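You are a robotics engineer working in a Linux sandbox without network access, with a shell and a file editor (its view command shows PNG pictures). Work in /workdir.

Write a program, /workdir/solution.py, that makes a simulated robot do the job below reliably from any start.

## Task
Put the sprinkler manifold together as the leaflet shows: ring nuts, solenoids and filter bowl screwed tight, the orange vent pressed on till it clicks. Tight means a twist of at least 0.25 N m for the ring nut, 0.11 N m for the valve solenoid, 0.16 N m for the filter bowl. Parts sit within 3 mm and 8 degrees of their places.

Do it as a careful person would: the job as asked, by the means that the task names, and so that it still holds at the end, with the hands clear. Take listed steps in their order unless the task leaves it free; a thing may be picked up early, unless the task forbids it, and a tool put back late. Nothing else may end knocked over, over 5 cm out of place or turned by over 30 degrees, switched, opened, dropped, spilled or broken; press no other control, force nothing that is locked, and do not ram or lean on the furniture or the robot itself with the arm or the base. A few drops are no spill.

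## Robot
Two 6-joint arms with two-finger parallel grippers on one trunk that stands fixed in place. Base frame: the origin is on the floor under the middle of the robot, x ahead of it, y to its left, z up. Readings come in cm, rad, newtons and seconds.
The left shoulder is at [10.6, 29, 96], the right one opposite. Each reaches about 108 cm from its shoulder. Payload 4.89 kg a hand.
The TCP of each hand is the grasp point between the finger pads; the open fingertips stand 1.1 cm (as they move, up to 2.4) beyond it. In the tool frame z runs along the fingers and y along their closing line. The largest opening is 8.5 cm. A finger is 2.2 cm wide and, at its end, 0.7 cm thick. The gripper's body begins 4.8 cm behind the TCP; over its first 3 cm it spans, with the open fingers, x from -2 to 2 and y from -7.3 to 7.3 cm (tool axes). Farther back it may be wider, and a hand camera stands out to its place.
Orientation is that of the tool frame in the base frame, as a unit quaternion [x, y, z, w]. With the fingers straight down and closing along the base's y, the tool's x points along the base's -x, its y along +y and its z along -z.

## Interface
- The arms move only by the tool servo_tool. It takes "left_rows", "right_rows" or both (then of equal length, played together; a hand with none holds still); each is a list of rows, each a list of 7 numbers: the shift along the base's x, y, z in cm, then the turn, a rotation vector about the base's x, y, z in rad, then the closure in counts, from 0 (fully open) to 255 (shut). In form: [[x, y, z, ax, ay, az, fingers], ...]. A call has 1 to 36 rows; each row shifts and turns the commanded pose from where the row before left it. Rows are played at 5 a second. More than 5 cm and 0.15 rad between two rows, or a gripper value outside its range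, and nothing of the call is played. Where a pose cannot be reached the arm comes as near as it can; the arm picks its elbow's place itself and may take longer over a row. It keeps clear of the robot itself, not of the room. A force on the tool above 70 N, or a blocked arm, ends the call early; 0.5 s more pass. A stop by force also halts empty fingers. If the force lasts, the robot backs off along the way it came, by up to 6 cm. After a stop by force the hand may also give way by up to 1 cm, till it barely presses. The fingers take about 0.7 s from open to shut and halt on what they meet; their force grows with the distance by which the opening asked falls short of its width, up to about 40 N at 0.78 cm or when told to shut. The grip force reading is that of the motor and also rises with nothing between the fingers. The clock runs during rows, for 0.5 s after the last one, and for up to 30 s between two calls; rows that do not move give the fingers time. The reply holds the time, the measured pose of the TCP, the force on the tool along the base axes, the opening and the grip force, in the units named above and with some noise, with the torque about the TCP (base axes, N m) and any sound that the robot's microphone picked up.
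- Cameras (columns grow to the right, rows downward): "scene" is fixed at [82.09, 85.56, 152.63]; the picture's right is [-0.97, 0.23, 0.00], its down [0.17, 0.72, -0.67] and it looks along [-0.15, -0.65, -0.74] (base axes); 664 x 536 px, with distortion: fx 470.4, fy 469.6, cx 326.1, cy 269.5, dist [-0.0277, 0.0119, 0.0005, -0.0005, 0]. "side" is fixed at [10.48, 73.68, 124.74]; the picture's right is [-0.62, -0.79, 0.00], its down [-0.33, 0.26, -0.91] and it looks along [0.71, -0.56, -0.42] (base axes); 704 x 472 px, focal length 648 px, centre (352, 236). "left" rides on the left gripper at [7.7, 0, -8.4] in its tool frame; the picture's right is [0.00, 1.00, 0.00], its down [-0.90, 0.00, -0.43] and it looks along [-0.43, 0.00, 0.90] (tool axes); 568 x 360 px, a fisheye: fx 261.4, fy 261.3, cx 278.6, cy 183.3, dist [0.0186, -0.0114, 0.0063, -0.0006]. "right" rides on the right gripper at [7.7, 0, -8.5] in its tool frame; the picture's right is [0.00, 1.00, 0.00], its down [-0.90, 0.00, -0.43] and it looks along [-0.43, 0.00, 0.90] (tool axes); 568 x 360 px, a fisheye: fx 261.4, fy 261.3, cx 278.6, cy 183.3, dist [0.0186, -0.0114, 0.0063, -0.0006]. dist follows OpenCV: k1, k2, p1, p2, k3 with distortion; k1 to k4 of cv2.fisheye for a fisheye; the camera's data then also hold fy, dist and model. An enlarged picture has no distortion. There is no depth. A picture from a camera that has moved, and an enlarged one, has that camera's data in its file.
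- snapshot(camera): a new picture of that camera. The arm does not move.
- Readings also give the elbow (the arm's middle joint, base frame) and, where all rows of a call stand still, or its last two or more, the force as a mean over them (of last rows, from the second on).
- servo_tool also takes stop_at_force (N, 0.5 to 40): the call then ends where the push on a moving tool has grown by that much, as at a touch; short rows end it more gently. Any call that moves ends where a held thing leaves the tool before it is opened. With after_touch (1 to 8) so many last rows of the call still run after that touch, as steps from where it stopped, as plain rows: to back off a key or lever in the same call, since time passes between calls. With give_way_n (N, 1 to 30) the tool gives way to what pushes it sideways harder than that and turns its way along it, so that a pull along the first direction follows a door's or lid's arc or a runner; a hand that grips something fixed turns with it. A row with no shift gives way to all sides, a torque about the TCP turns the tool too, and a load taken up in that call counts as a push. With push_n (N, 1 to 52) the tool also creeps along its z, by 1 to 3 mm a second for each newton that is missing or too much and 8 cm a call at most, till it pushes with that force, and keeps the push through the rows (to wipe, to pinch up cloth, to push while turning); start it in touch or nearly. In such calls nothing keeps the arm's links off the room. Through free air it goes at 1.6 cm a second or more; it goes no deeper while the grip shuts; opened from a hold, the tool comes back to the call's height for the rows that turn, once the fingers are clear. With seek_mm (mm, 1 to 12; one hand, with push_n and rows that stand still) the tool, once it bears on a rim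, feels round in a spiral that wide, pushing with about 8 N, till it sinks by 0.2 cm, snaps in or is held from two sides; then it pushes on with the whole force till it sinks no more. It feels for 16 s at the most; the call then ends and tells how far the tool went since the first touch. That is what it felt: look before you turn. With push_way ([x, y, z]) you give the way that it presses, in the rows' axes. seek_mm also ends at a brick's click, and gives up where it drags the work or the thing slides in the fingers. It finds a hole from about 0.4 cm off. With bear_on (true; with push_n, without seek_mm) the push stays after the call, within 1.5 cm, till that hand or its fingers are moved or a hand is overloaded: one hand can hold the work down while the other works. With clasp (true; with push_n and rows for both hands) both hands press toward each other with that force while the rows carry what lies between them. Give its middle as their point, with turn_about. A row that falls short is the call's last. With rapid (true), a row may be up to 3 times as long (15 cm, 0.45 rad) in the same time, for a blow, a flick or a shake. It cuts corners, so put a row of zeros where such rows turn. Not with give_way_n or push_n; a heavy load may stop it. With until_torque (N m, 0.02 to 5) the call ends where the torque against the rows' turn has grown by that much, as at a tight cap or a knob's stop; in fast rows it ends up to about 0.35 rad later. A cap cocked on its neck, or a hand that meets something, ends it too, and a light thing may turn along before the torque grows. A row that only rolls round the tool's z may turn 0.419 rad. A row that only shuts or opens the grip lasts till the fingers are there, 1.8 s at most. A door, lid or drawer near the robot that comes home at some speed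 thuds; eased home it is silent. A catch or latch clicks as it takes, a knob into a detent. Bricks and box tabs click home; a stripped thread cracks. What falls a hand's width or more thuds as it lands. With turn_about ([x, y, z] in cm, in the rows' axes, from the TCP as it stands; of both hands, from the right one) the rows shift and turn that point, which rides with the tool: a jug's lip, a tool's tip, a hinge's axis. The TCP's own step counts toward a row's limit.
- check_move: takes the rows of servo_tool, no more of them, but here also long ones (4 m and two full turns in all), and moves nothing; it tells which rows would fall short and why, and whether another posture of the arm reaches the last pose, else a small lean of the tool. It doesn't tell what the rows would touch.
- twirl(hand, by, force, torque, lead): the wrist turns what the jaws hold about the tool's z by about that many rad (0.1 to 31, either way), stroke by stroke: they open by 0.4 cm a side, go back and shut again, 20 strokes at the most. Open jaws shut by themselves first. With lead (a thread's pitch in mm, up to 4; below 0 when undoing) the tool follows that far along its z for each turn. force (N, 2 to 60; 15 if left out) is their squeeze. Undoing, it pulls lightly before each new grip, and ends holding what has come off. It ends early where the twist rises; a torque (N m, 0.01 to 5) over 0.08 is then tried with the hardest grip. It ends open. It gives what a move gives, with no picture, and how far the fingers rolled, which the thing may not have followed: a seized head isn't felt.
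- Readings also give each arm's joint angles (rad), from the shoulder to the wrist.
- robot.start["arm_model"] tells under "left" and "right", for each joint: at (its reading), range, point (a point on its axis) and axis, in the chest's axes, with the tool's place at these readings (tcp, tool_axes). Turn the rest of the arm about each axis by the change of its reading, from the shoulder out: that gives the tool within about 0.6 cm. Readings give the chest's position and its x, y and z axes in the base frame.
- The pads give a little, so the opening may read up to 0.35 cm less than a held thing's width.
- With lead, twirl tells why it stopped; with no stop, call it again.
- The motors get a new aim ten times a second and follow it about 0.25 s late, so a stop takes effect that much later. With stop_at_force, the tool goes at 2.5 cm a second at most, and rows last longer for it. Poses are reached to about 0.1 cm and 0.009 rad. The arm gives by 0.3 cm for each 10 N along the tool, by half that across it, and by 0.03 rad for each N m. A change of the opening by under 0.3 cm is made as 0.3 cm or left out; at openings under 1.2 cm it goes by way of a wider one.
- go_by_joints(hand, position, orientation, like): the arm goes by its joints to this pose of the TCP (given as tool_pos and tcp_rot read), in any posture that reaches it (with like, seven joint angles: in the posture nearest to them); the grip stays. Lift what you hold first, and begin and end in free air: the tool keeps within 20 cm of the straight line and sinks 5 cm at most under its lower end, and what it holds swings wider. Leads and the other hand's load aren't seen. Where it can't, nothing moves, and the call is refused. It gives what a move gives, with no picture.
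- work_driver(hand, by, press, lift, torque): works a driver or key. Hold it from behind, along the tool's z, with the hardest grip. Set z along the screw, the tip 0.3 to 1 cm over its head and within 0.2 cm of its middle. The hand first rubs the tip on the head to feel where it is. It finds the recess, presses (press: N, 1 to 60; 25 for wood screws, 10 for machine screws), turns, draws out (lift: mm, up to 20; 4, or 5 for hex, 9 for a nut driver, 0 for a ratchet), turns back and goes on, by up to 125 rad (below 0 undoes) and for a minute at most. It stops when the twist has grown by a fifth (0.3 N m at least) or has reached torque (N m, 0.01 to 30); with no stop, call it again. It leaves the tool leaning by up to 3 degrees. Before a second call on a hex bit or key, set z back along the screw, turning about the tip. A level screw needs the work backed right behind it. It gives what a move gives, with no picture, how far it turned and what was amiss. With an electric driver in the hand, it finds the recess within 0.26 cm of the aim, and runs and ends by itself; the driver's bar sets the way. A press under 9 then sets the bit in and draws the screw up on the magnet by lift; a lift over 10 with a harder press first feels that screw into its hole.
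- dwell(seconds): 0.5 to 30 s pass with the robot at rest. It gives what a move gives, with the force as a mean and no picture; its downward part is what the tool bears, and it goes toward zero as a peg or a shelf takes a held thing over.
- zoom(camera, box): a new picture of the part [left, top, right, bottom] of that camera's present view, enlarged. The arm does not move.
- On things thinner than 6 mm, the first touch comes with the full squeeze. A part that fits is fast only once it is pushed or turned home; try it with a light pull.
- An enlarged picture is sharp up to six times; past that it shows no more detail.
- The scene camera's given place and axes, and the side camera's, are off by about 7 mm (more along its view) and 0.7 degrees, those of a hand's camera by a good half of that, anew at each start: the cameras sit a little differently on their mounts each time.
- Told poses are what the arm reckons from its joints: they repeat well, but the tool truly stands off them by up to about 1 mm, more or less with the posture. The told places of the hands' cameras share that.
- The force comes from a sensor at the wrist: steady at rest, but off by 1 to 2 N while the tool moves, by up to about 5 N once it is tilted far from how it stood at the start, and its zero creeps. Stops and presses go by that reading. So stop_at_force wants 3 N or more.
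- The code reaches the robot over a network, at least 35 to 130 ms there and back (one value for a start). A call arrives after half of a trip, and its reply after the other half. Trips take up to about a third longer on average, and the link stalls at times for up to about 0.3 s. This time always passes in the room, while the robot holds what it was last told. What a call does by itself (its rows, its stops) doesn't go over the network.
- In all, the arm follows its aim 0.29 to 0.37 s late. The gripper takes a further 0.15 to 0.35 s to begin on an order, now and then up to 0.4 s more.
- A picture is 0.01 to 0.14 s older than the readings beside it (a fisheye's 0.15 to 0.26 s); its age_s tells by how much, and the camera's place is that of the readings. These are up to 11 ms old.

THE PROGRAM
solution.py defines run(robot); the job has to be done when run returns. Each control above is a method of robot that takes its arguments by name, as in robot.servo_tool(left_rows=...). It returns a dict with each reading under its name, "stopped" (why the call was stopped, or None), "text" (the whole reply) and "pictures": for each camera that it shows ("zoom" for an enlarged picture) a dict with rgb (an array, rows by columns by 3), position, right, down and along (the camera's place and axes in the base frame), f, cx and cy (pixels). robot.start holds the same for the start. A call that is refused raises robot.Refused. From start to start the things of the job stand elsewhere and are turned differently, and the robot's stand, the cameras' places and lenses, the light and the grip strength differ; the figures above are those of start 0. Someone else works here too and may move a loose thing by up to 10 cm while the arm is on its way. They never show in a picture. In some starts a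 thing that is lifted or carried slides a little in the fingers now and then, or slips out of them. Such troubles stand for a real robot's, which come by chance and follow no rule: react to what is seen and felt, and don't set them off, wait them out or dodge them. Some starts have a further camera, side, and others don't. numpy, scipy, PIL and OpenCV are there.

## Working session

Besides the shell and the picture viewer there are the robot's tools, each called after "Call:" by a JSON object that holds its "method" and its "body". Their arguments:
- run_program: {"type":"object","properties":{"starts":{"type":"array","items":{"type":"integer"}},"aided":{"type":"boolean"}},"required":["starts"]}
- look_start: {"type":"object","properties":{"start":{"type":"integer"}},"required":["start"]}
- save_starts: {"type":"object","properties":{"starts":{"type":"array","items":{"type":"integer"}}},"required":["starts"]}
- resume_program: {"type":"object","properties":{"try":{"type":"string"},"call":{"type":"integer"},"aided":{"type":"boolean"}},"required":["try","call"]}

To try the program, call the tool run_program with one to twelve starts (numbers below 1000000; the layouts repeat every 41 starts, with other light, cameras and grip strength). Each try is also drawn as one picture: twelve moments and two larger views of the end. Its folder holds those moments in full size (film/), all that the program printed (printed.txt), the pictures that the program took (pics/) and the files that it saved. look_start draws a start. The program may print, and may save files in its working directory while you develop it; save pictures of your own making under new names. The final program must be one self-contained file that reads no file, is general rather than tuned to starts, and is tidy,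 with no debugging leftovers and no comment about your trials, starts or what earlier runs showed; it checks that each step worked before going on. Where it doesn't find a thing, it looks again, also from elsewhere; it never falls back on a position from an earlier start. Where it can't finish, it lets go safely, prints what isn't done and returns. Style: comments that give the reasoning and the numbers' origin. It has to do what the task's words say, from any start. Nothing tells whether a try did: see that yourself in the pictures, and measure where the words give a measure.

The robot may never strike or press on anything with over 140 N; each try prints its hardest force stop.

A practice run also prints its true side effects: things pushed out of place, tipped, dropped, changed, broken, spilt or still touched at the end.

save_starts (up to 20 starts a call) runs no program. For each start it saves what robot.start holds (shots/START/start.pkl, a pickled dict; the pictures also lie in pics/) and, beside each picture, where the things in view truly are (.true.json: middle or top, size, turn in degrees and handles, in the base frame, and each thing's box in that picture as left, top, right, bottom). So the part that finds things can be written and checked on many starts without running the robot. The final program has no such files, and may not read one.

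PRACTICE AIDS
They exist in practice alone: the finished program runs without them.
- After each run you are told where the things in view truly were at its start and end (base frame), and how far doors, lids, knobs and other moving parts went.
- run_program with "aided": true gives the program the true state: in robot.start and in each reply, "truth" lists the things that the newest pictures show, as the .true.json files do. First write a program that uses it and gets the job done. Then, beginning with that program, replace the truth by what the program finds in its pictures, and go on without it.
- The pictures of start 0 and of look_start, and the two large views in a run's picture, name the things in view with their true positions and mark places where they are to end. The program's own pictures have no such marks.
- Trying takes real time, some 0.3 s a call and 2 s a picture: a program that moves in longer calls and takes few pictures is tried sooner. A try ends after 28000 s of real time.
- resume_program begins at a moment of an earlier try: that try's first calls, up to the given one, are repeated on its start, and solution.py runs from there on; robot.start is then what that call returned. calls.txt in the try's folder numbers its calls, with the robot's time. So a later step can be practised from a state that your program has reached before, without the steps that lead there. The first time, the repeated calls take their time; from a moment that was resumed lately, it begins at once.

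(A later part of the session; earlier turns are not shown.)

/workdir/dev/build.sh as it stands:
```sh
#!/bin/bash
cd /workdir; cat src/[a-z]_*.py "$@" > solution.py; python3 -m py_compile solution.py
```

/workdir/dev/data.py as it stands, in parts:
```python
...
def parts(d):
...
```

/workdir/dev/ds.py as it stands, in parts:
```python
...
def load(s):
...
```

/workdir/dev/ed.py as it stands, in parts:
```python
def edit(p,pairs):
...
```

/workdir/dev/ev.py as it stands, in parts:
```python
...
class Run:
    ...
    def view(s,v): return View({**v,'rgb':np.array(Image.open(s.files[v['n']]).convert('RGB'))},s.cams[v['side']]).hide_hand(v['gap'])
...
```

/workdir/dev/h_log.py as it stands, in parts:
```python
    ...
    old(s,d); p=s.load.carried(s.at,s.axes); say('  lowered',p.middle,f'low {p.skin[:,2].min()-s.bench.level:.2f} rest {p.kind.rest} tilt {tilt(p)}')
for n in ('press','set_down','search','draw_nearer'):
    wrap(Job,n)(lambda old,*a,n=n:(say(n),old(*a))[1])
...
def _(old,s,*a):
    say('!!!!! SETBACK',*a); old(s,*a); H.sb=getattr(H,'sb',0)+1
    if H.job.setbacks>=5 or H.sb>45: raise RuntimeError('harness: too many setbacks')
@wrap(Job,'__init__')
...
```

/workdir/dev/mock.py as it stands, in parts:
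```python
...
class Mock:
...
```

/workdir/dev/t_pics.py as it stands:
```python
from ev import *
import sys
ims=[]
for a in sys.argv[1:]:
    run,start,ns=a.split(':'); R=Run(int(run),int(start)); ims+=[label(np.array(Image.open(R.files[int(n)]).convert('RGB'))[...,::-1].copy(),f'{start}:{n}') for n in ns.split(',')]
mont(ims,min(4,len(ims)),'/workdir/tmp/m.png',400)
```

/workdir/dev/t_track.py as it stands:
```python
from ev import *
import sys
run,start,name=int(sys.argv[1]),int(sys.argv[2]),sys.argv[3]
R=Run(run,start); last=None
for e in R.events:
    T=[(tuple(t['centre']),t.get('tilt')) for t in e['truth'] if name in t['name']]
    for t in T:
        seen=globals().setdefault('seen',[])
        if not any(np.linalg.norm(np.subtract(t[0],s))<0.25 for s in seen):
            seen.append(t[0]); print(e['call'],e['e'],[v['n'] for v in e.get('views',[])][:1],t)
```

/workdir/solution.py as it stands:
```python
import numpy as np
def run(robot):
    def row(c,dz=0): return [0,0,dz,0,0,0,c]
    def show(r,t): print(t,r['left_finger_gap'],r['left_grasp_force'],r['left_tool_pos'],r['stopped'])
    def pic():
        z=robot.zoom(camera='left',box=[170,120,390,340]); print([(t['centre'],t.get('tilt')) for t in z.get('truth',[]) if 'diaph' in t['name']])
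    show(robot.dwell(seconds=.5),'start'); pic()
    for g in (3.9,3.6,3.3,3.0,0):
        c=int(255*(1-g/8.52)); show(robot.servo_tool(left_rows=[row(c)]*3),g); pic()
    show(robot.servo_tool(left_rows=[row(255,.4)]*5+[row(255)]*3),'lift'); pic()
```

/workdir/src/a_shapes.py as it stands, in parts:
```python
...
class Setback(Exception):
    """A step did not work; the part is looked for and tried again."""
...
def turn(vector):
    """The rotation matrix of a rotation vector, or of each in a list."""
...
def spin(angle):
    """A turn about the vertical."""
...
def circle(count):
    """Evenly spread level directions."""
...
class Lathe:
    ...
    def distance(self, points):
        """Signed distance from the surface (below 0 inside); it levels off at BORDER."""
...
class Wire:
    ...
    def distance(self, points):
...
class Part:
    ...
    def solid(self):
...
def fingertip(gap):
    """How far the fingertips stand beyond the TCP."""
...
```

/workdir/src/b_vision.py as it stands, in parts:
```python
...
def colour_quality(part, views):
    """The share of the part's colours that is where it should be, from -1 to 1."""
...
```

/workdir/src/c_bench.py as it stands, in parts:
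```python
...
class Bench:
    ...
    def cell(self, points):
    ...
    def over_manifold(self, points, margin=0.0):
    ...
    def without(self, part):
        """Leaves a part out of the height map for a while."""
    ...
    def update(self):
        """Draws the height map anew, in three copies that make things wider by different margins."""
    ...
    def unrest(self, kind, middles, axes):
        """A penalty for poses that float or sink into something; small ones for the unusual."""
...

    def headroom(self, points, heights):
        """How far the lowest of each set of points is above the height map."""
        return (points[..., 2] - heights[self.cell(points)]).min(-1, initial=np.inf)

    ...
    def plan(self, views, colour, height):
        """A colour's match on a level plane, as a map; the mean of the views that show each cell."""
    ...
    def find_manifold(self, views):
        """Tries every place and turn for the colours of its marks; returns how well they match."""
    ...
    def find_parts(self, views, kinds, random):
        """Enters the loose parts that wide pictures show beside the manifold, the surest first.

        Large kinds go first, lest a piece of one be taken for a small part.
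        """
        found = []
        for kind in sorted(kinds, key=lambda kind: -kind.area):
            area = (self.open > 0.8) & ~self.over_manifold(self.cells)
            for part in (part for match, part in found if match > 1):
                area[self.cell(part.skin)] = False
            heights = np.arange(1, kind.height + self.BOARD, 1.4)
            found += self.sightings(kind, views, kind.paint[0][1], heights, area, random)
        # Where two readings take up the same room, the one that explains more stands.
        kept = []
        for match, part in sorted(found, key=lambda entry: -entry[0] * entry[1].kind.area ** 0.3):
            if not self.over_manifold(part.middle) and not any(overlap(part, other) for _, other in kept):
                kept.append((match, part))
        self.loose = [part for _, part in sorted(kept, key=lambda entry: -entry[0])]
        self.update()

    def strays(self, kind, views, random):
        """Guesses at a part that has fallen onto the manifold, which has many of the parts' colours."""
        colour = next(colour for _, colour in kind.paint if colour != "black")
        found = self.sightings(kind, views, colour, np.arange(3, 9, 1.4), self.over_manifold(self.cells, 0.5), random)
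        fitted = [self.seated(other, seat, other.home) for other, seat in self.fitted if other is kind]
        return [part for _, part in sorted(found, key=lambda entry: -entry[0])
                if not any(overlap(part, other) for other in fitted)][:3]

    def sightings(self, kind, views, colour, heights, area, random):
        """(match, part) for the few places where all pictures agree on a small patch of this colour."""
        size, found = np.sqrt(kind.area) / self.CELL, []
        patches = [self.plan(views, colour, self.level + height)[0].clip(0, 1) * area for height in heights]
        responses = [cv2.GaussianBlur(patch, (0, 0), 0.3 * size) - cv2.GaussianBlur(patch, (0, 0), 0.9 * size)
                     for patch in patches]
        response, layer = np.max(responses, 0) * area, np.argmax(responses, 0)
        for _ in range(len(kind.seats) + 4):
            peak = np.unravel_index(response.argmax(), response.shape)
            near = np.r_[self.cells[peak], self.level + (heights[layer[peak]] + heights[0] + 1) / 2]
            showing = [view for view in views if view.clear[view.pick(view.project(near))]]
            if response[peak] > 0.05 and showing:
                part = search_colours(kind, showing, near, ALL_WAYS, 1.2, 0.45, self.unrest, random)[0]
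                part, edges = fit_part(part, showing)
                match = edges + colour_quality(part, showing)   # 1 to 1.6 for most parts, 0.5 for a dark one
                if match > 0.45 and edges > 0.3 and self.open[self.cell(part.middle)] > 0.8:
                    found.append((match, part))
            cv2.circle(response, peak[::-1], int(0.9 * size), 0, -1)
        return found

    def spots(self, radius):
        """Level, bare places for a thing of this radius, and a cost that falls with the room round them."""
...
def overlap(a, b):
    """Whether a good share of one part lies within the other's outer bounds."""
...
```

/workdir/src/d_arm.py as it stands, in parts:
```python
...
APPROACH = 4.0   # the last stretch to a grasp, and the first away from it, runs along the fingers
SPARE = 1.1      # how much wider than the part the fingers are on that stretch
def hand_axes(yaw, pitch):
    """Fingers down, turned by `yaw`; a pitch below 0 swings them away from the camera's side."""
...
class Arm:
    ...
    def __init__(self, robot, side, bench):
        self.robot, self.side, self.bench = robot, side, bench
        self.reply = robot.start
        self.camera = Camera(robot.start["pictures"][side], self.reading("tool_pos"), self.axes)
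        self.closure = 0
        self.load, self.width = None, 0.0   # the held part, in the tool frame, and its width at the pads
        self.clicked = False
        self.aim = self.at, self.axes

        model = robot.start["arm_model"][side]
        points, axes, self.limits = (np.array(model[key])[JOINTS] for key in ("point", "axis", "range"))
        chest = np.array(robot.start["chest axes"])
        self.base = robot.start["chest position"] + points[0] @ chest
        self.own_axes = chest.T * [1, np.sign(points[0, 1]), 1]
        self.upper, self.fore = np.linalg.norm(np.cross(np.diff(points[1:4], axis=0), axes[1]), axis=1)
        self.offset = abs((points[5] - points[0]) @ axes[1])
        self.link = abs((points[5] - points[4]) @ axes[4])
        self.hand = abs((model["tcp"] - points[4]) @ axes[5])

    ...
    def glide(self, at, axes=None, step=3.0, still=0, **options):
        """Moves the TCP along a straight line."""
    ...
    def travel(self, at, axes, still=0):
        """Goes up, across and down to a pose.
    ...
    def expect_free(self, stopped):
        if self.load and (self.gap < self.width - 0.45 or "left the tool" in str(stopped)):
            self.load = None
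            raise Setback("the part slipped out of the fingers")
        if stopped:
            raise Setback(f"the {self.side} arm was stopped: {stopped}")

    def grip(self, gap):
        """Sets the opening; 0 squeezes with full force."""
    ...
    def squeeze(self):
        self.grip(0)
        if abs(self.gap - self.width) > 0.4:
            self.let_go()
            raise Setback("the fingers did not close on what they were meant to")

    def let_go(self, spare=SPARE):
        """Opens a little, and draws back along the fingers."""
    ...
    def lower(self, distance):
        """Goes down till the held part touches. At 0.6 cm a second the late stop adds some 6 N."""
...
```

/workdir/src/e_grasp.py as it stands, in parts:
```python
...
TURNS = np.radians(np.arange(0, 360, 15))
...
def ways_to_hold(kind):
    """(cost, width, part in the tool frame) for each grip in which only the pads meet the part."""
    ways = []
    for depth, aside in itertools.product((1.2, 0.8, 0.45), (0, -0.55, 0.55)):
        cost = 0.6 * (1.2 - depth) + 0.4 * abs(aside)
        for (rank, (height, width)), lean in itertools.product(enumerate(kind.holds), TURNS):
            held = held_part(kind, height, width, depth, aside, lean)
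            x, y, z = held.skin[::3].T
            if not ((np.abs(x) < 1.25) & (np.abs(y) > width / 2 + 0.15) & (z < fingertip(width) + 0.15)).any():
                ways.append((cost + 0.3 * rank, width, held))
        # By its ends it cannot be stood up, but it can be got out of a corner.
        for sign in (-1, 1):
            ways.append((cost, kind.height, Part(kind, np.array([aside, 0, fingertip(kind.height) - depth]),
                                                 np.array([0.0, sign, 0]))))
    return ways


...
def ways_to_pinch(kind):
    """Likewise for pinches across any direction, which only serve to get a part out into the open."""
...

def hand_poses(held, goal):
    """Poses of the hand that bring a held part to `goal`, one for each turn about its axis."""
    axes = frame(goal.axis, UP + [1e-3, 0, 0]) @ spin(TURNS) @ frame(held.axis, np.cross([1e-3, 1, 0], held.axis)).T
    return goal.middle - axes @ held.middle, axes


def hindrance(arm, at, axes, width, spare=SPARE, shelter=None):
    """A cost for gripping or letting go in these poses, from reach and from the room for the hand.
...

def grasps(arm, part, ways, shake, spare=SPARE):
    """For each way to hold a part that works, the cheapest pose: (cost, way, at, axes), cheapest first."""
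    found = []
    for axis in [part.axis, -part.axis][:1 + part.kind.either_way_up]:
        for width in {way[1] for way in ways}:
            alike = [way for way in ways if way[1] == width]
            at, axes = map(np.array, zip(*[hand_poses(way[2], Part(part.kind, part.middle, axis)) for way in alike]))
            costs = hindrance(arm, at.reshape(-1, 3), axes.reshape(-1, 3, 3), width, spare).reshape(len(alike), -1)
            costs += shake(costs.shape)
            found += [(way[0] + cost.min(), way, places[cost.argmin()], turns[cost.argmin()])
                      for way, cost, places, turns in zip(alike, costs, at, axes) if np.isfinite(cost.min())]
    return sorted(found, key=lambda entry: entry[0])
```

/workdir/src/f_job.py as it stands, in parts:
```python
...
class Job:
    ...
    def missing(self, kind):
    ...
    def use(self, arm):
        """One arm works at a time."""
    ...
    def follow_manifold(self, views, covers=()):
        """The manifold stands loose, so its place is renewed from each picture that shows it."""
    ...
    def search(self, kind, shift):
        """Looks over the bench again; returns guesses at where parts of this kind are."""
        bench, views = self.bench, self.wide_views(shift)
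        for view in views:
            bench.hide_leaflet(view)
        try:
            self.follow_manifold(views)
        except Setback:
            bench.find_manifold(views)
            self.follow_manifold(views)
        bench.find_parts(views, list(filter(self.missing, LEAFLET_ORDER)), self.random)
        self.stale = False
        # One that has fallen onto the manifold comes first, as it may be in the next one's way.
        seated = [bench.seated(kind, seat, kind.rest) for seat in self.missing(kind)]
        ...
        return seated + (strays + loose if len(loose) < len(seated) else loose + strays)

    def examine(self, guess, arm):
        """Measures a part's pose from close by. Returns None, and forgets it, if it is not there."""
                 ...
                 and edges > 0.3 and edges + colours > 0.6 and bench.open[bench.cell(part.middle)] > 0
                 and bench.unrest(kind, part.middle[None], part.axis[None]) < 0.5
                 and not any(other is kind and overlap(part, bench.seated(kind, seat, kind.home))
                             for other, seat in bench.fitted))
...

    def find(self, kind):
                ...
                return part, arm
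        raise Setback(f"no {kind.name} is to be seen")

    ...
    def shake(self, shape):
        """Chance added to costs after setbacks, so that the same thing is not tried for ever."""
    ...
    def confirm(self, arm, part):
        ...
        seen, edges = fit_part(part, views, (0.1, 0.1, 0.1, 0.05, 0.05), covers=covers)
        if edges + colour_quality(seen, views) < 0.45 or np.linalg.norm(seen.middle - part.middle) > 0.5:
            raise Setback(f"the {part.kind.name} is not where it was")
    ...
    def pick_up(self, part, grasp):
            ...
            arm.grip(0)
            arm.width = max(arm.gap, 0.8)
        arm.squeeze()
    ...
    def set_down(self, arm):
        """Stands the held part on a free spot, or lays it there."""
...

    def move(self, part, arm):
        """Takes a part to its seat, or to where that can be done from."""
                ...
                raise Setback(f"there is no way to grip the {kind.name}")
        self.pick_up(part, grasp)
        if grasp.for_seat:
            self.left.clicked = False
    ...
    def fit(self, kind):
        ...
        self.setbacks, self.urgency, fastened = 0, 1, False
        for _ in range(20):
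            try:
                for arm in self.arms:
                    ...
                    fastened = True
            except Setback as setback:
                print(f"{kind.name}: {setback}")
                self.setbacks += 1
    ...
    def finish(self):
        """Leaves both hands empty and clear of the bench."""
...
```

```bash
cd /workdir; cp -r src src_bak_1600; cat dev/ed.py; cat > tmp/e1.py <<'E'
import sys; sys.path.insert(0,'/workdir/dev')
from ed import edit
edit('/workdir/src/c_bench.py',[
('''    def headroom(self, points, heights):''','''    def within_manifold(self, part):
        """Whether a part would lie in the manifold's body: its clamps and bends can look like parts."""
        points = (part.skin[::7] - self.origin) @ spin(self.yaw)
        return np.mean(np.min([solid.distance(points) for solid in MANIFOLD_BODY], 0) < -0.25) > 0.15

    def headroom(self, points, heights):'''),
('''            found += self.sightings(kind, views, kind.paint[0][1], heights, area, random)''',
 '''            found += self.sightings(kind, views, kind.paint[0][1], heights, area, len(kind.seats) + 4, random)'''),
('''        found = self.sightings(kind, views, colour, np.arange(3, 9, 1.4), self.over_manifold(self.cells, 0.5), random)
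''','''        area = self.over_manifold(self.cells, 0.5)
        found = self.sightings(kind, views, colour, np.arange(3, 9, 1.4), area, 12, random)
'''),
('''                if not any(overlap(part, other) for other in fitted)][:3]''',
 '''                if not self.within_manifold(part) and not any(overlap(part, other) for other in fitted)][:3]'''),
('''    def sightings(self, kind, views, colour, heights, area, random):
        """(match, part) for the few places where all pictures agree on a small patch of this colour."""''',
 '''    def sightings(self, kind, views, colour, heights, area, count, random):
        """(match, part) for up to `count` places where all pictures agree on a small patch of this colour."""'''),
('''        for _ in range(len(kind.seats) + 4):
            peak''','''        for _ in range(count):
            peak'''),
])
edit('/workdir/src/d_arm.py',[
('''        self.load, self.width = None, 0.0   # the held part, in the tool frame, and its width at the pads
''','''        self.load, self.width = None, 0.0   # the held part, in the tool frame, and its width at the pads
        self.firm_gap = 0.0                 # the opening that was read when it was gripped
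'''),
('''        if self.load and (self.gap < self.width - 0.45 or "left the tool" in str(stopped)):''',
 '''        if self.load and (self.gap < 0.7 * self.firm_gap or "left the tool" in str(stopped)):'''),
('''        self.grip(0)
        if abs(self.gap - self.width) > 0.4:
            self.let_go()
            raise Setback("the fingers did not close on what they were meant to")
''','''        self.grip(0)
        self.firm_gap = self.gap
        if not 0.8 * self.width - 0.15 < self.gap < self.width + 0.4:   # rubber gives by a sixth
            self.let_go()
            raise Setback("the fingers did not close on what they were meant to")
'''),
])
edit('/workdir/src/e_grasp.py',[
('''def grasps(arm, part, ways, shake, spare=SPARE):''','''def dragging(arm, part, shake):
    """The best way to slide a part toward the open with the shut fingertips on it: cost, pose and shift."""
    bench, skin, shifts = arm.bench, part.skin[::5], 2.5 * circle(24)

    def cramped(heights, share=1.0):
        points = skin + share * shifts[:, None]
        return (heights[bench.cell(points)] - points[..., 2]).clip(0, 1).mean(1)

    falls = (skin[:, 2].min() - bench.heights[bench.cell(part.middle + shifts)]).clip(0)
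    own = (20 * cramped(bench.heights, 0.5) + 10 * cramped(bench.heights) + 3 * cramped(bench.wide) + 0.5 * falls
           + 0.3 * (6 - bench.open[bench.cell(part.middle + shifts)]).clip(0) + shake(len(shifts)))
    axes = hand_axes(*np.array(list(itertools.product(TURNS, (0, -0.3, 0.3, -0.6, 0.6)))).T)
    at = skin[skin[:, 2] > skin[:, 2].max() - 0.15].mean(0) - fingertip(0) * axes[..., 2]
    at += 1.1 * np.abs(axes[:, 2:, 0]) * UP   # a leaning fingertip touches with its corner
    at += 1.1 * np.sign(axes[:, 2:, 0]) * axes[..., 0] * [1, 1, 0] * (np.abs(axes[:, 2:, 0]) > 0.1)
    start = hindrance(arm, at, axes, 0, 0)
    costs = np.array([cost + start + hindrance(arm, at + shift, axes, 0, 0) for cost, shift in zip(own, shifts)])
    way, pose = np.unravel_index(costs.argmin(), costs.shape)
    return costs.min(), at[pose], axes[pose], shifts[way]


def grasps(arm, part, ways, shake, spare=SPARE):'''),
])
edit('/workdir/src/f_job.py',[
('''        try:
            self.follow_manifold(views)
        except Setback:
            bench.find_manifold(views)
            self.follow_manifold(views)
''','''        own = [view for view in views if view.camera is self.left.camera]   # the two arms differ by a mm or two
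        try:
            self.follow_manifold(own)
        except Setback:
            bench.find_manifold(views)
            self.follow_manifold(own)
'''),
('''and bench.unrest(kind, part.middle[None], part.axis[None]) < 0.5
''','''and bench.unrest(kind, part.middle[None], part.axis[None]) < 0.5 and not bench.within_manifold(part)
'''),
('''        if edges + colour_quality(seen, views) < 0.45 or np.linalg.norm(seen.middle - part.middle) > 0.5:''',
 '''        match = edges + max(colour_quality(seen, views), -0.15)   # glare on its top can wash the colour out
        if match < 0.45 or np.linalg.norm(seen.middle - part.middle) > 0.5:'''),
(('''    def move(self, part, arm):''','''        self.pick_up(part, grasp)
        if grasp.for_seat:'''),'''    def make_room(self, part, arm):
        """For a part that cannot be gripped: moves a neighbour that is in the way, or else the part itself."""
        neighbours = [other for other in self.bench.loose[1:] if np.linalg.norm(other.middle - part.middle) < 8]
        for other in neighbours:
            with self.bench.without(other):
                helps = self.plan(part, [arm])
            other = helps and self.examine(other, arm)
            grasp = other and self.plan(other, [arm], for_seat=False)
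            if grasp:
                self.pick_up(other, grasp)
                self.set_down(arm)
                return
        with self.bench.without(part):
            cost, at, axes, shift = dragging(arm, part, self.shake)
        if not np.isfinite(cost):
            raise Setback(f"there is no way to get at the {part.kind.name}")
        self.use(arm).grip(0)
        arm.travel(at + UP, axes)
        arm.lower(1.5)
        arm.glide(arm.aim[0] - 0.15 * UP)   # the arm's give makes that 5 N
        arm.glide(arm.aim[0] + shift, step=0.3, stop_at_force=12)
        arm.glide(arm.aim[0] - APPROACH * axes[:, 2], step=0.8)
        part.middle = part.middle + shift
        self.urgency += 1

    def move(self, part, arm):
        """Takes a part to its seat, or to where that can be done from."""
        kind, grasp = part.kind, self.plan(part, [arm])
        if grasp is None:
            self.make_room(part, arm)
            return
'''),
])
E
python3 tmp/e1.py; grep -n -A42 "def make_room" src/f_job.py | tail -16
```

```text
def edit(p,pairs):
    p='/workdir/'+p; s=open(p).read()
    for a,b in pairs:
        if isinstance(a,tuple):
            i=s.index(a[0]); j=s.index(a[1],i) if a[1] else len(s); s=s[:i]+b+s[j:]
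        else:
            assert s.count(a)==1,(p,a,s.count(a)); s=s.replace(a,b)
    open(p,'w').write(s)Traceback (most recent call last):
  File "/workdir/tmp/e1.py", line 3, in <module>
    edit('/workdir/src/c_bench.py',[
    ~~~~^^^^^^^^^^^^^^^^^^^^^^^^^^^^
    ('''    def headroom(self, points, heights):''','''    def within_manifold(self, part):
    ^^^^^^^^^^^^^^^^^^^^^^^^^^^^^^^^^^^^^^^^^^^^^^^^^^^^^^^^^^^^^^^^^^^^^^^^^^^^^^^^^^^^^^^
    ...<19 lines>...
                peak'''),
                ^^^^^^^^^
    ])
    ^^
  File "/workdir/dev/ed.py", line 2, in edit
    p='/workdir/'+p; s=open(p).read()
                       ~~~~^^^
FileNotFoundError: [Errno 2] No such file or directory: '/workdir//workdir/src/c_bench.py'
```

```bash
cd /workdir; sed -i "s#edit('/workdir/#edit('#" tmp/e1.py; python3 tmp/e1.py; cat > tmp/e2.py <<'E'
import sys; sys.path.insert(0,'/workdir/dev')
from ed import edit
edit('src/e_grasp.py',[(('''    at = skin[skin[:, 2] > skin[:, 2].max()''','''    costs = np.array([cost + start'''),
'''    x, z = axes[..., 0], axes[..., 2]
    corner = fingertip(0) * z - 1.1 * np.sign(x[:, 2:].round(2)) * x   # with which leaning fingertips touch
    at = skin[skin[:, 2] > skin[:, 2].max() - 0.15].mean(0) - corner
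    start = 2 * np.abs(x[:, 2]) + hindrance(arm, at, axes, 0, 0)
''')])
E
python3 tmp/e2.py; cd dev; cat > t_drag.py <<'E'
from ev import *
from mock import Mock
def job(R,e):
    st=pickle.load(open('../shots/0/start.pkl','rb')); J=Job(Mock(st,globals())); J.bench=B=R.bench(e)
    for a in J.arms: a.bench=B
    return J
if __name__=='__main__':
  for s,n in ((50,62),(53,37),(43,129)):
    R=Run(23,s); e=[e for e in R.at(n) if e['e']=='examine'][0]; J=job(R,e['after']); B=J.bench; p=B.loose[0]
    for i in range(4):
        t=time.time(); g=J.plan(p,[J.left])
        if g: print('  grasp',g.rough,g.width,g.held.axis); break
        with B.without(p): c,at,ax,sh=dragging(J.left,p,J.shake)
        print(s,p.kind.name,(p.middle-B.origin)@spin(B.yaw),f'{c:.1f}',ax[:,2],sh@spin(B.yaw),f'{time.time()-t:.1f}s'); p.middle=p.middle+sh; B.update()
E
python3 t_drag.py
```

```text
50 diaphragm [ 4.06 -8.6   1.  ] 0.1 [ 0.  0. -1.] [ 0.82 -2.36  0.  ] 0.9s
  grasp False 3.7 [0.87 0.   0.5 ]
53 diaphragm [-4.22  2.08  3.  ] 1.1 [ 0.  0. -1.] [-0.48  2.45  0.  ] 0.8s
  grasp True 3.0 [-0.36  0.69  0.62]
43 spring [6.75 0.29 2.75] inf [ 0.  0. -1.] [2.38 0.78 0.  ] 1.2s
43 spring [9.12 1.07 2.75] inf [ 0.  0. -1.] [2.38 0.78 0.  ] 1.1s
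43 spring [11.5   1.85  2.75] 1.2 [ 0.  0. -1.] [1.67 1.86 0.  ] 1.1s
  grasp False 1.6 [ 1.  0. -0.]
```

```bash
cd /workdir; cat > tmp/e2.py <<'E'
import sys; sys.path.insert(0,'/workdir/dev')
from ed import edit
edit('src/e_grasp.py',[(('''    axes = hand_axes(*np.array(list(itertools.product(TURNS, (0, -0.3''','''    way, pose = np'''),
'''    yaws, pitches, spots = np.array(list(itertools.product(TURNS, (0, -0.3, 0.3, -0.6, 0.6), range(7)))).T
    axes, aside = hand_axes(yaws, pitches), np.r_[[np.zeros(3)], 0.6 * circle(6)][spots.astype(int)]
    corner = axes[..., 2] * fingertip(0) + axes[..., 0] * 1.1 * np.sign(pitches)[:, None]   # their lowest edge
    at = skin[skin[:, 2] > skin[:, 2].max() - 0.15].mean(0) + aside - corner
    start = 2 * np.abs(pitches) + np.linalg.norm(aside, axis=1) + hindrance(arm, at, axes, 0, 0) + shake(len(at))
    at, axes, start = (values[start.argsort()[:100]] for values in (at, axes, start))
    costs = np.array([cost + start + hindrance(arm, at + shift, axes, 0, 0) for cost, shift in zip(own, shifts)])
''')])
E
python3 tmp/e2.py; cd dev; python3 - <<'E'
from lib import *
A=hand_axes(0.3,np.array(0.4)); print(A[:,0],A[:,2])
E
python3 t_drag.py
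```

```text
[-0.88 -0.27  0.39] [-0.37 -0.12 -0.92]
50 diaphragm [ 4.06 -8.6   1.  ] 0.1 [ 0.  0. -1.] [ 0.82 -2.36  0.  ] 1.0s
  grasp False 3.7 [0.87 0.   0.5 ]
53 diaphragm [-4.22  2.08  3.  ] 1.1 [ 0.  0. -1.] [-0.48  2.45  0.  ] 0.8s
  grasp True 3.0 [-0.36  0.69  0.62]
43 spring [6.75 0.29 2.75] 2.6 [ 0.  0. -1.] [-1.86  1.67  0.  ] 1.2s
43 spring [4.88 1.96 2.75] 0.8 [ 0.  0. -1.] [-0.14  2.5   0.  ] 1.2s
  grasp False 1.6 [ 1.  0. -0.]
```

```bash
cd /workdir; sed -i 's/fingertip(0) + axes\[..., 0\] \* 1.1/fingertip(0) - axes[..., 0] * 1.1/' src/e_grasp.py; cat > dev/h_resume.py <<'E'

# ======== development harness: goes on from a logged state (tmp/resume.txt: folder, call, number of parts to fit)
def plain_run(robot):
    folder,call,count=open('/workdir/tmp/resume.txt').read().split(); d=pickle.load(open(f'/workdir/runs/{folder}/log.pkl','rb')); K={k.name:k for k in LEAFLET_ORDER}
    e=[e.get('after',e) for e in d['events'] if e.get('after',e)['call']<=int(call)][-1]
    st=pickle.load(open('/workdir/shots/0/start.pkl','rb')); robot.start={**st,**robot.dwell(seconds=.5),'pictures':st['pictures']}
    job=Job(robot); B=job.bench; B.__dict__.update(d['bench']); B.origin,B.yaw=e['origin'],e['yaw']; B.fitted=[(K[n],x) for n,x in e['fitted']]
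    B.loose=[Part(K[p[0]],p[1],p[2]) for p in e['loose']]; B.update(); job.clarity=.55
    for a in job.arms: a.camera.__dict__.update(d['camdict'][a.side]); a.aim=a.at,a.axes; a.closure=255 if a.gap<.2 else int(max(0,255*(1-a.gap/WIDEST)))
    todo=[k for k in LEAFLET_ORDER for _ in job.missing(k)]
    all(job.fit(k) for k in todo[:int(count)]); job.finish()
E
sed -i "s/for n in ('press','set_down','search','draw_nearer'):/for n in ('press','set_down','search','draw_nearer','make_room'):/" dev/h_log.py
echo 023_start50 166 1 > tmp/resume.txt; dev/build.sh dev/h_log.py dev/h_resume.py
```

```text
(no output)
```

Call:
{"method": "resume_program", "body": {"try": "023_start50", "call": 166, "aided": true}}

```text
start 50: the program ran to its end; ended at 381 s after 12 calls; force stops 0; side effects: valves diaphragm1 is still touched; picture: runs/025_start50/film.png
truly, at the start (base frame, cm): sprinkler manifold middle [80.6, 17.6, 77.5], turned -169.0 degrees; valve diaphragm middle [79.6, 41.2, 76.2], turned -114.0 degrees; bonnet spring middle [96.1, 58.3, 74.8], turned 129.0 degrees; valve bonnet middle [88.3, 59.7, 75.6], turned -121.0 degrees; valve diaphragm middle [94.6, 36.5, 76.2], turned 15.0 degrees; bonnet spring middle [93.2, 45.5, 76.3], turned -26.0 degrees; valve bonnet middle [71.1, 45.4, 76.6], turned 56.0 degrees; filter screen middle [75.8, 54.2, 78.1], turned 166.0 degrees; ring nut middle [70.0, -4.9, 75.8], turned -156.0 degrees; valve solenoid middle [87.0, -6.1, 76.5], turned 6.0 degrees; ring nut middle [75.4, -19.5, 76.1], turned 102.0 degrees; valve solenoid middle [81.8, -25.2, 75.3], turned -117.0 degrees; filter bowl middle [92.1, -15.8, 78.5], turned -86.0 degrees; air vent middle [93.7, -8.1, 76.8], turned -150.0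 degrees; parts board middle [83.0, 46.5, 75.0], turned -90.0 degrees; parts board middle [83.6, -10.7, 75.0], turned -86.0 degrees
truly, at the end (base frame, cm): sprinkler manifold middle [80.6, 17.6, 77.5], turned -169.0 degrees; valve diaphragm middle [80.1, 19.9, 80.1], turned -44.0 degrees; bonnet spring middle [96.1, 58.3, 74.8], turned 129.0 degrees; valve bonnet middle [88.3, 59.7, 75.6], turned -121.0 degrees; valve diaphragm middle [74.9, 25.4, 74.9], turned -166.0 degrees; bonnet spring middle [93.2, 45.5, 76.3], turned -26.0 degrees; valve bonnet middle [71.1, 45.4, 76.6], turned 56.0 degrees; filter screen middle [75.8, 54.2, 78.1], turned 166.0 degrees; ring nut middle [70.0, -4.9, 75.8], turned -156.0 degrees; valve solenoid middle [87.0, -6.1, 76.5], turned 6.0 degrees; ring nut middle [75.4, -19.5, 76.1], turned 102.0 degrees; valve solenoid middle [81.8, -25.2, 75.3], turned -117.0 degrees; filter bowl middle [92.1, -15.8, 78.5], turned -86.0 degrees; air vent middle [93.7, -8.1, 76.8], turned -150.0 degrees; parts board middle [83.0, 46.5, 75.0], turned -90.0 degrees; parts board middle [83.6, -10.7, 75.0], turned -86.0 degrees
CRASH
fitted 1
```

```bash
cd /workdir; tail -22 runs/025_start50/log.txt | cut -c1-200
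```

```text
    self.move(part, arm)
    ~~~~~~~~~^^^^^^^^^^^
  File "solution.py", line 1898, in move
    self.make_room(part, arm)
    ~~~~~~~~~~~~~~^^^^^^^^^^^
  File "solution.py", line 1997, in <lambda>
    old=owner[name] if isinstance(owner,dict) else getattr(owner,name); new=lambda *a,**k:f(old,*a,**k)
                                                                                          ~^^^^^^^^^^^^
  File "solution.py", line 2051, in <lambda>
    wrap(Job,n)(lambda old,*a,n=n:(say(n),old(*a))[1])
                                          ~~~^^^^
  File "solution.py", line 1887, in make_room
    arm.lower(1.5)
    ~~~~~~~~~^^^^^
  File "solution.py", line 1997, in <lambda>
    old=owner[name] if isinstance(owner,dict) else getattr(owner,name); new=lambda *a,**k:f(old,*a,**k)
                                                                                          ~^^^^^^^^^^^^
  File "solution.py", line 2049, in _
    old(s,d); p=s.load.carried(s.at,s.axes); say('  lowered',p.middle,f'low {p.skin[:,2].min()-s.bench.level:.2f} rest {p.kind.rest} tilt {tilt(p)}')
                ^^^^^^^^^^^^^^
AttributeError: 'NoneType' object has no attribute 'carried'
   381 c12 end; cpu 4 MB 189 1 2 fitted 1
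```

```bash
cd /workdir; sed -i "s/    old(s,d); p=s.load.carried(s.at,s.axes); say('  lowered'/    old(s,d); p=s.load and s.load.carried(s.at,s.axes); p and say('  lowered'/" dev/h_log.py; dev/build.sh dev/h_log.py dev/h_resume.py
```

```text
(no output)
```

Call:
{"method": "resume_program", "body": {"try": "023_start50", "call": 166, "aided": true}}

```text
start 50: the program ran to its end; ended at 910 s after 303 calls; force stops 0; side effects: none; picture: runs/026_start50/film.png
truly, at the start (base frame, cm): sprinkler manifold middle [80.6, 17.6, 77.5], turned -169.0 degrees; valve diaphragm middle [79.6, 41.2, 76.2], turned -114.0 degrees; bonnet spring middle [96.1, 58.3, 74.8], turned 129.0 degrees; valve bonnet middle [88.3, 59.7, 75.6], turned -121.0 degrees; valve diaphragm middle [94.6, 36.5, 76.2], turned 15.0 degrees; bonnet spring middle [93.2, 45.5, 76.3], turned -26.0 degrees; valve bonnet middle [71.1, 45.4, 76.6], turned 56.0 degrees; filter screen middle [75.8, 54.2, 78.1], turned 166.0 degrees; ring nut middle [70.0, -4.9, 75.8], turned -156.0 degrees; valve solenoid middle [87.0, -6.1, 76.5], turned 6.0 degrees; ring nut middle [75.4, -19.5, 76.1], turned 102.0 degrees; valve solenoid middle [81.8, -25.2, 75.3], turned -117.0 degrees; filter bowl middle [92.1, -15.8, 78.5], turned -86.0 degrees; air vent middle [93.7, -8.1, 76.8], turned -150.0 degrees; parts board middle [83.0, 46.5, 75.0], turned -90.0 degrees; parts board middle [83.6, -10.7, 75.0], turned -86.0 degrees
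truly, at the end (base frame, cm): sprinkler manifold middle [80.6, 17.6, 77.5], turned -169.0 degrees; valve diaphragm middle [80.1, 19.9, 80.1], turned -44.0 degrees; bonnet spring middle [96.1, 58.3, 74.8], turned 129.0 degrees; valve bonnet middle [88.3, 59.7, 75.6], turned -121.0 degrees; valve diaphragm middle [71.3, 18.2, 80.1], turned -172.0 degrees; bonnet spring middle [93.2, 45.5, 76.3], turned -26.0 degrees; valve bonnet middle [71.1, 45.4, 76.6], turned 56.0 degrees; filter screen middle [75.8, 54.2, 78.1], turned 166.0 degrees; ring nut middle [70.0, -4.9, 75.8], turned -156.0 degrees; valve solenoid middle [87.0, -6.1, 76.5], turned 6.0 degrees; ring nut middle [75.4, -19.5, 76.1], turned 102.0 degrees; valve solenoid middle [81.8, -25.2, 75.3], turned -117.0 degrees; filter bowl middle [92.1, -15.8, 78.5], turned -86.0 degrees; air vent middle [93.7, -8.1, 76.8], turned -150.0 degrees
fitted 2
```

```bash
cd /workdir; cat > dev/lg.sh <<'E'
#!/bin/bash
# lg.sh folder [from to]
awk -v a=${2:-0} -v b=${3:-99999} '!($1+0>0) || ($1>=a && $1<=b)' /workdir/runs/$1/log.txt | grep -v "man q" | grep -v NONE | sed -e 's/array//g' -e 's/the force on the tool changed by as much as was asked; the c/force/' -e 's/  */ /g' | cut -c1-170
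E
chmod +x dev/lg.sh; dev/lg.sh 026_start50
```

```text
 361 c1 ===== diaphragm
 370 c8 examine diaphragm left OK [74.84 25.26 74.91] tilt 131 e0.69 c0.94 err (([-0.06, -0.14, 0.01]), 132) pic0
 370 c8 make_room
 381 c12 ~ servo {'stop_at_force': 4} force [] [75.4 24.9 79.18] F [ 0.7 -0.4 1.5] Mz -0.01 gap 0.0
 397 c23 examine diaphragm left OK [74.81 25.26 75.02] tilt 132 e0.74 c0.92 err (([-0.09, -0.14, 0.12]), 132) pic3
 397 c23 make_room
 408 c27 ~ servo {'stop_at_force': 4} force [] [75.36 24.86 79.21] F [ 0.2 -0.6 1.1] Mz -0.01 gap 0.0
 423 c38 examine diaphragm left OK [74.79 25.32 74.93] tilt 133 e0.75 c0.95 err (([-0.11, -0.08, 0.03]), 132) pic6
 423 c38 make_room
 434 c42 ~ servo {'stop_at_force': 4} force [] [75.35 24.92 79.26] F [-0.2 -0.4 1.1] Mz -0.02 gap 0.0
 449 c53 examine diaphragm left OK [74.75 25.39 74.92] tilt 132 e0.71 c0.95 err (([-0.15, -0.11, 0.02]), 132) pic9
 449 c53 make_room
 460 c57 ~ servo {'stop_at_force': 4} force [] [75.32 25.03 79.24] F [ 0. -0.4 0.9] Mz -0.02 gap 0.0
 475 c68 examine diaphragm left OK [74.75 25.37 74.9 ] tilt 132 e0.70 c0.93 err (([-0.05, -0.13, 0. ]), 132) pic12
 475 c68 make_room
 486 c72 ~ servo {'stop_at_force': 4} force [] [75.3 24.96 79.22] F [ 0. -0.4 1.5] Mz -0.03 gap 0.0
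 501 c83 examine diaphragm left OK [74.72 25.37 74.98] tilt 133 e0.75 c0.93 err (([-0.08, -0.13, 0.08]), 132) pic15
 501 c83 make_room
 512 c87 ~ servo {'stop_at_force': 4} force [] [75.34 25.04 79.23] F [-0.3 -1. 0.8] Mz -0.03 gap 0.0
 527 c98 examine diaphragm left OK [74.73 25.38 74.93] tilt 132 e0.74 c0.94 err (([-0.07, -0.12, 0.03]), 132) pic18
 527 c98 make_room
 537 c102 ~ servo {'stop_at_force': 4} force [] [75.31 25.01 79.2 ] F [ 0.2 -1.1 1.5] Mz -0.04 gap 0.0
 553 c113 examine diaphragm left OK [74.71 25.43 74.95] tilt 134 e0.77 c0.97 err (([-0.09, -0.07, 0.05]), 132) pic21
 553 c113 make_room
 563 c117 ~ servo {'stop_at_force': 4} force [] [75.26 25.01 79.25] F [-0.5 -0.3 1. ] Mz -0.04 gap 0.0
 579 c128 examine diaphragm left OK [74.65 25.48 74.92] tilt 132 e0.73 c0.95 err (([-0.15, -0.12, 0.02]), 132) pic24
 579 c128 make_room
 589 c132 ~ servo {'stop_at_force': 4} force [] [75.13 25. 79.24] F [-0.4 -0.1 1.4] Mz -0.03 gap 0.0
 604 c143 examine diaphragm left OK [74.63 25.51 74.92] tilt 132 e0.70 c0.96 err (([-0.07, -0.09, 0.02]), 132) pic27
 604 c143 make_room
 615 c147 ~ servo {'stop_at_force': 4} force [] [75.14 25.08 79.22] F [-0.3 -0.8 0.6] Mz -0.04 gap 0.0
 630 c158 examine diaphragm left OK [74.63 25.5 74.94] tilt 131 e0.70 c0.95 err (([-0.07, -0.1 , 0.04]), 132) pic30
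 630 c158 make_room
 640 c162 ~ servo {'stop_at_force': 4} force [] [75.12 25.12 79.21] F [ 0.4 -0.5 1. ] Mz -0.03 gap 0.0
 655 c173 examine diaphragm left OK [74.59 25.52 74.97] tilt 131 e0.68 c0.95 err (([-0.11, -0.08, 0.07]), 132) pic33
 655 c173 make_room
 665 c177 ~ servo {'stop_at_force': 4} force [] [75.1 25.17 79.19] F [-0.2 -0.4 1.6] Mz -0.03 gap 0.0
 680 c188 examine diaphragm left OK [74.55 25.51 75.03] tilt 134 e0.71 c0.96 err (([-0.15, -0.09, 0.13]), 132) pic36
 680 c188 make_room
 691 c192 ~ servo {'stop_at_force': 4} force [] [75.15 25.1 79.27] F [-0.1 -0.3 1.6] Mz -0.04 gap 0.0
 707 c203 examine diaphragm left OK [74.54 25.53 74.98] tilt 131 e0.72 c0.96 err (([-0.16, -0.07, 0.08]), 132) pic39
 707 c203 make_room
 717 c207 ~ servo {'stop_at_force': 4} force [] [75.08 25.22 79.2 ] F [-0.4 -0.4 1.5] Mz -0.03 gap 0.0
 732 c218 examine diaphragm left OK [74.53 25.53 75.02] tilt 131 e0.71 c0.96 err (([-0.17, -0.07, 0.12]), 132) pic42
 732 c218 make_room
 742 c222 ~ servo {'stop_at_force': 4} force [] [75.09 25.21 79.26] F [-0.3 -0.4 1.7] Mz -0.05 gap 0.0
 758 c233 examine diaphragm left OK [74.5 25.62 74.96] tilt 131 e0.71 c0.96 err (([-0.1 , -0.08, 0.06]), 132) pic45
 758 c233 pick left ROUGH hand tilt 64 held [-0.77 0. 2.65] lean -165 w3.7
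 773 c238 pre e0.65 c0.59 d [-0.02 -0.02 0.02] err (([-0.1 , -0.08, 0.06]), 132) gap 4.32 pic48
 783 c243 load e0.44 d [-0.02 -0. 0.39] turned 0.2 tilt 131 err(tool) (([-0.05, -0.05, 0.31]), 131) gap 3.17 pic49
 783 c243 set_down
 802 c248 ~ servo {'stop_at_force': 4} force [] [84.34 46.76 77.97] F [-1. 0.5 1.7] Mz -0.1 gap 3.17
 802 c248 lowered [83.06 49. 76.32] low 1.13 rest 5.1 tilt 120
 818 c258 examine diaphragm left OK [82.88 48.94 76.14] tilt 134 e0.85 c0.89 err (([-0.12, -0.06, 0.04]), 132) pic50
 818 c258 pick left stage hand tilt 29 held [0.27 0. 2.04] lean 105 w3.7
 828 c262 pre e0.73 c0.06 d [ 0.02 0.04 -0.03] err (([-0.12, -0.06, 0.04]), 132) gap 4.81 pic53
 836 c266 load e0.64 d [-0.03 -0.07 -0.02] turned 0.3 tilt 134 err(tool) (([ 0.13, -0.03, 0.03]), 132) gap 3.2 pic54
 836 c266 set_down
 847 c269 ~ servo {'stop_at_force': 4} force [] [83.6 47.2 77.78] F [-1.7 0.4 2. ] Mz -0.19 gap 3.17
 847 c269 lowered [83.03 49.02 77.13] low 1.17 rest 5.1 tilt 44
 863 c279 examine diaphragm left OK [83.38 47.55 76.35] tilt 0 e0.76 c0.94 err (([-0.12, -0.05, 0.15]), 0) pic55
 863 c279 pick left SEAT hand tilt 0 held [0. 0. 2.09] lean 0 w1.0
 870 c283 pre e0.79 c0.95 d [-0.02 0.01 -0.01] err (([-0.12, -0.05, 0.15]), 0) gap 2.12 pic58
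 879 c287 load e0.84 d [0.09 0. 0.03] turned 0.3 tilt 0 err(tool) (([ 0.18, -0.06, -0.07]), 1) gap 0.85 pic59
 887 c290 load e0.67 d [ 0. 0. -0.] turned 0.1 tilt 0 err(tool) (([ 0.19, 0. , -0.08]), 1) gap 0.85 pic60
 893 c293 ~ servo {'stop_at_force': 4} force [] [71.4 18.18 82.24] F [-0.9 -0.2 1.1] Mz -0.03 gap 0.85
 893 c293 lowered [71.17 18.25 80.18] low 5.22 rest 5.1 tilt 0
 904 c302 examine diaphragm left OK [71.12 18.17 80.3 ] tilt 0 e0.78 c0.77 err (([-0.18, -0.03, 0.2 ]), 0) seat [-0.02 -0.05 0.19] pic62
 910 c303 end; cpu 56 MB 253 1 2 fitted 2
```

```bash
cd /workdir; cat > tmp/e2.py <<'E'
import sys; sys.path.insert(0,'/workdir/dev')
from ed import edit
edit('src/e_grasp.py',[(('''    ways = []
    for depth, lean, skew in itertools.product((0.6, 0.2)''','''def hand_poses('''),
'''    ways, skews = [], np.radians(np.arange(-66, 67, 22))
    axes = [turn([0, lean, 0]) @ [0, np.sin(skew), np.cos(skew)] for lean in TURNS[::2] for skew in skews]
    for axis in axes + [np.array([0.0, sign, 0]) for sign in (-1, 1)]:
        x, y, z = Part(kind, np.zeros(3), axis).skin.T
        for depth in (0.6, 0.2, z.min() + 0.8):
            pinched, inner = (y[(np.abs(x) < 1.25) & (z < limit)] for limit in (depth, depth - 0.35))
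            # What is widest at the very tips would be squeezed out.
            if len(inner) and np.ptp(inner) > np.ptp(pinched) - 0.15:
                width = np.ceil(np.ptp(pinched) * 5) / 5
                middle = np.array([0, -(pinched.min() + pinched.max()) / 2, fingertip(width) - depth])
                cost = 1 - max(depth, 0) + 2 * abs(axis[1]) * np.hypot(axis[0], axis[2])
                ways.append((cost, width, Part(kind, middle, axis)))
    return ways


''')])
edit('src/f_job.py',[('arm.width = max(arm.gap, 0.8)','arm.width = max(arm.gap, 0.3)'),
('''        part.middle = part.middle + shift
        self.urgency += 1
''','''        part.middle = part.middle + shift
        self.setbacks += 1
'''),
('''        raise Setback(f"no {kind.name} is to be seen")''','''        self.setbacks += 3   # one more such round is of use, many are not
        raise Setback(f"no {kind.name} is to be seen")'''),
('''        for _ in range(20):
            try:''','''        for _ in range(24):
            if self.setbacks > 14:
                break
            try:'''),
('''            except Setback as setback:
                print(f"{kind.name}: {setback}")''','''            except (Setback, ValueError) as setback:   # the latter from a fit to pictures that show nothing
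                print(f"{kind.name}: {setback}")'''),
])
E
python3 tmp/e2.py; cd dev; python3 - <<'E'
from lib import *
for k in LEAFLET_ORDER: w=ways_to_pinch(k); print(k.name,len(w),sorted({round(x[1],1) for x in w}))
E
python3 t_drag.py
```

```text
diaphragm 151 [np.float64(0.4), np.float64(1.0), np.float64(1.2), np.float64(1.4), np.float64(2.0), np.float64(2.8), np.float64(3.0), np.float64(3.4), np.float64(3.6), np.float64(3.8)]
spring 150 [np.float64(1.6), np.float64(2.2), np.float64(2.4), np.float64(2.8)]
bonnet 157 [np.float64(1.0), np.float64(2.8), np.float64(3.0), np.float64(3.8), np.float64(4.0), np.float64(4.4), np.float64(4.6), np.float64(4.8)]
ring nut 145 [np.float64(1.0), np.float64(1.8), np.float64(2.0), np.float64(2.4), np.float64(2.6), np.float64(3.0), np.float64(3.2), np.float64(3.4), np.float64(3.6), np.float64(5.2), np.float64(5.4), np.float64(5.8), np.float64(6.0)]
solenoid 123 [np.float64(1.4), np.float64(2.6), np.float64(3.2), np.float64(3.4), np.float64(3.6), np.float64(4.2), np.float64(4.4), np.float64(4.8)]
filter screen 99 [np.float64(2.0), np.float64(2.2), np.float64(3.2), np.float64(3.4), np.float64(3.6), np.float64(5.6), np.float64(5.8), np.float64(6.2)]
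filter bowl 123 [np.float64(3.8), np.float64(4.2), np.float64(4.4), np.float64(5.0), np.float64(5.2), np.float64(5.4), np.float64(5.6), np.float64(6.8), np.float64(7.4), np.float64(7.6)]
air vent 145 [np.float64(2.6), np.float64(3.0), np.float64(3.2), np.float64(3.4), np.float64(3.6), np.float64(4.0)]
  grasp True 1.0 [-0.2  -0.91  0.35]
  grasp True 0.4 [0. 1. 0.]
43 spring [6.75 0.29 2.75] 2.6 [ 0.  0. -1.] [-1.86  1.67  0.  ] 1.4s
43 spring [4.88 1.96 2.75] 0.8 [ 0.  0. -1.] [-0.14  2.5   0.  ] 1.4s
  grasp False 1.6 [ 1.  0. -0.]
```

```bash
cd /workdir; sed -i 's/H.job.setbacks>=5 or/H.job.setbacks>=7 or/' dev/h_log.py; dev/build.sh dev/h_log.py
```

```text
(no output)
```

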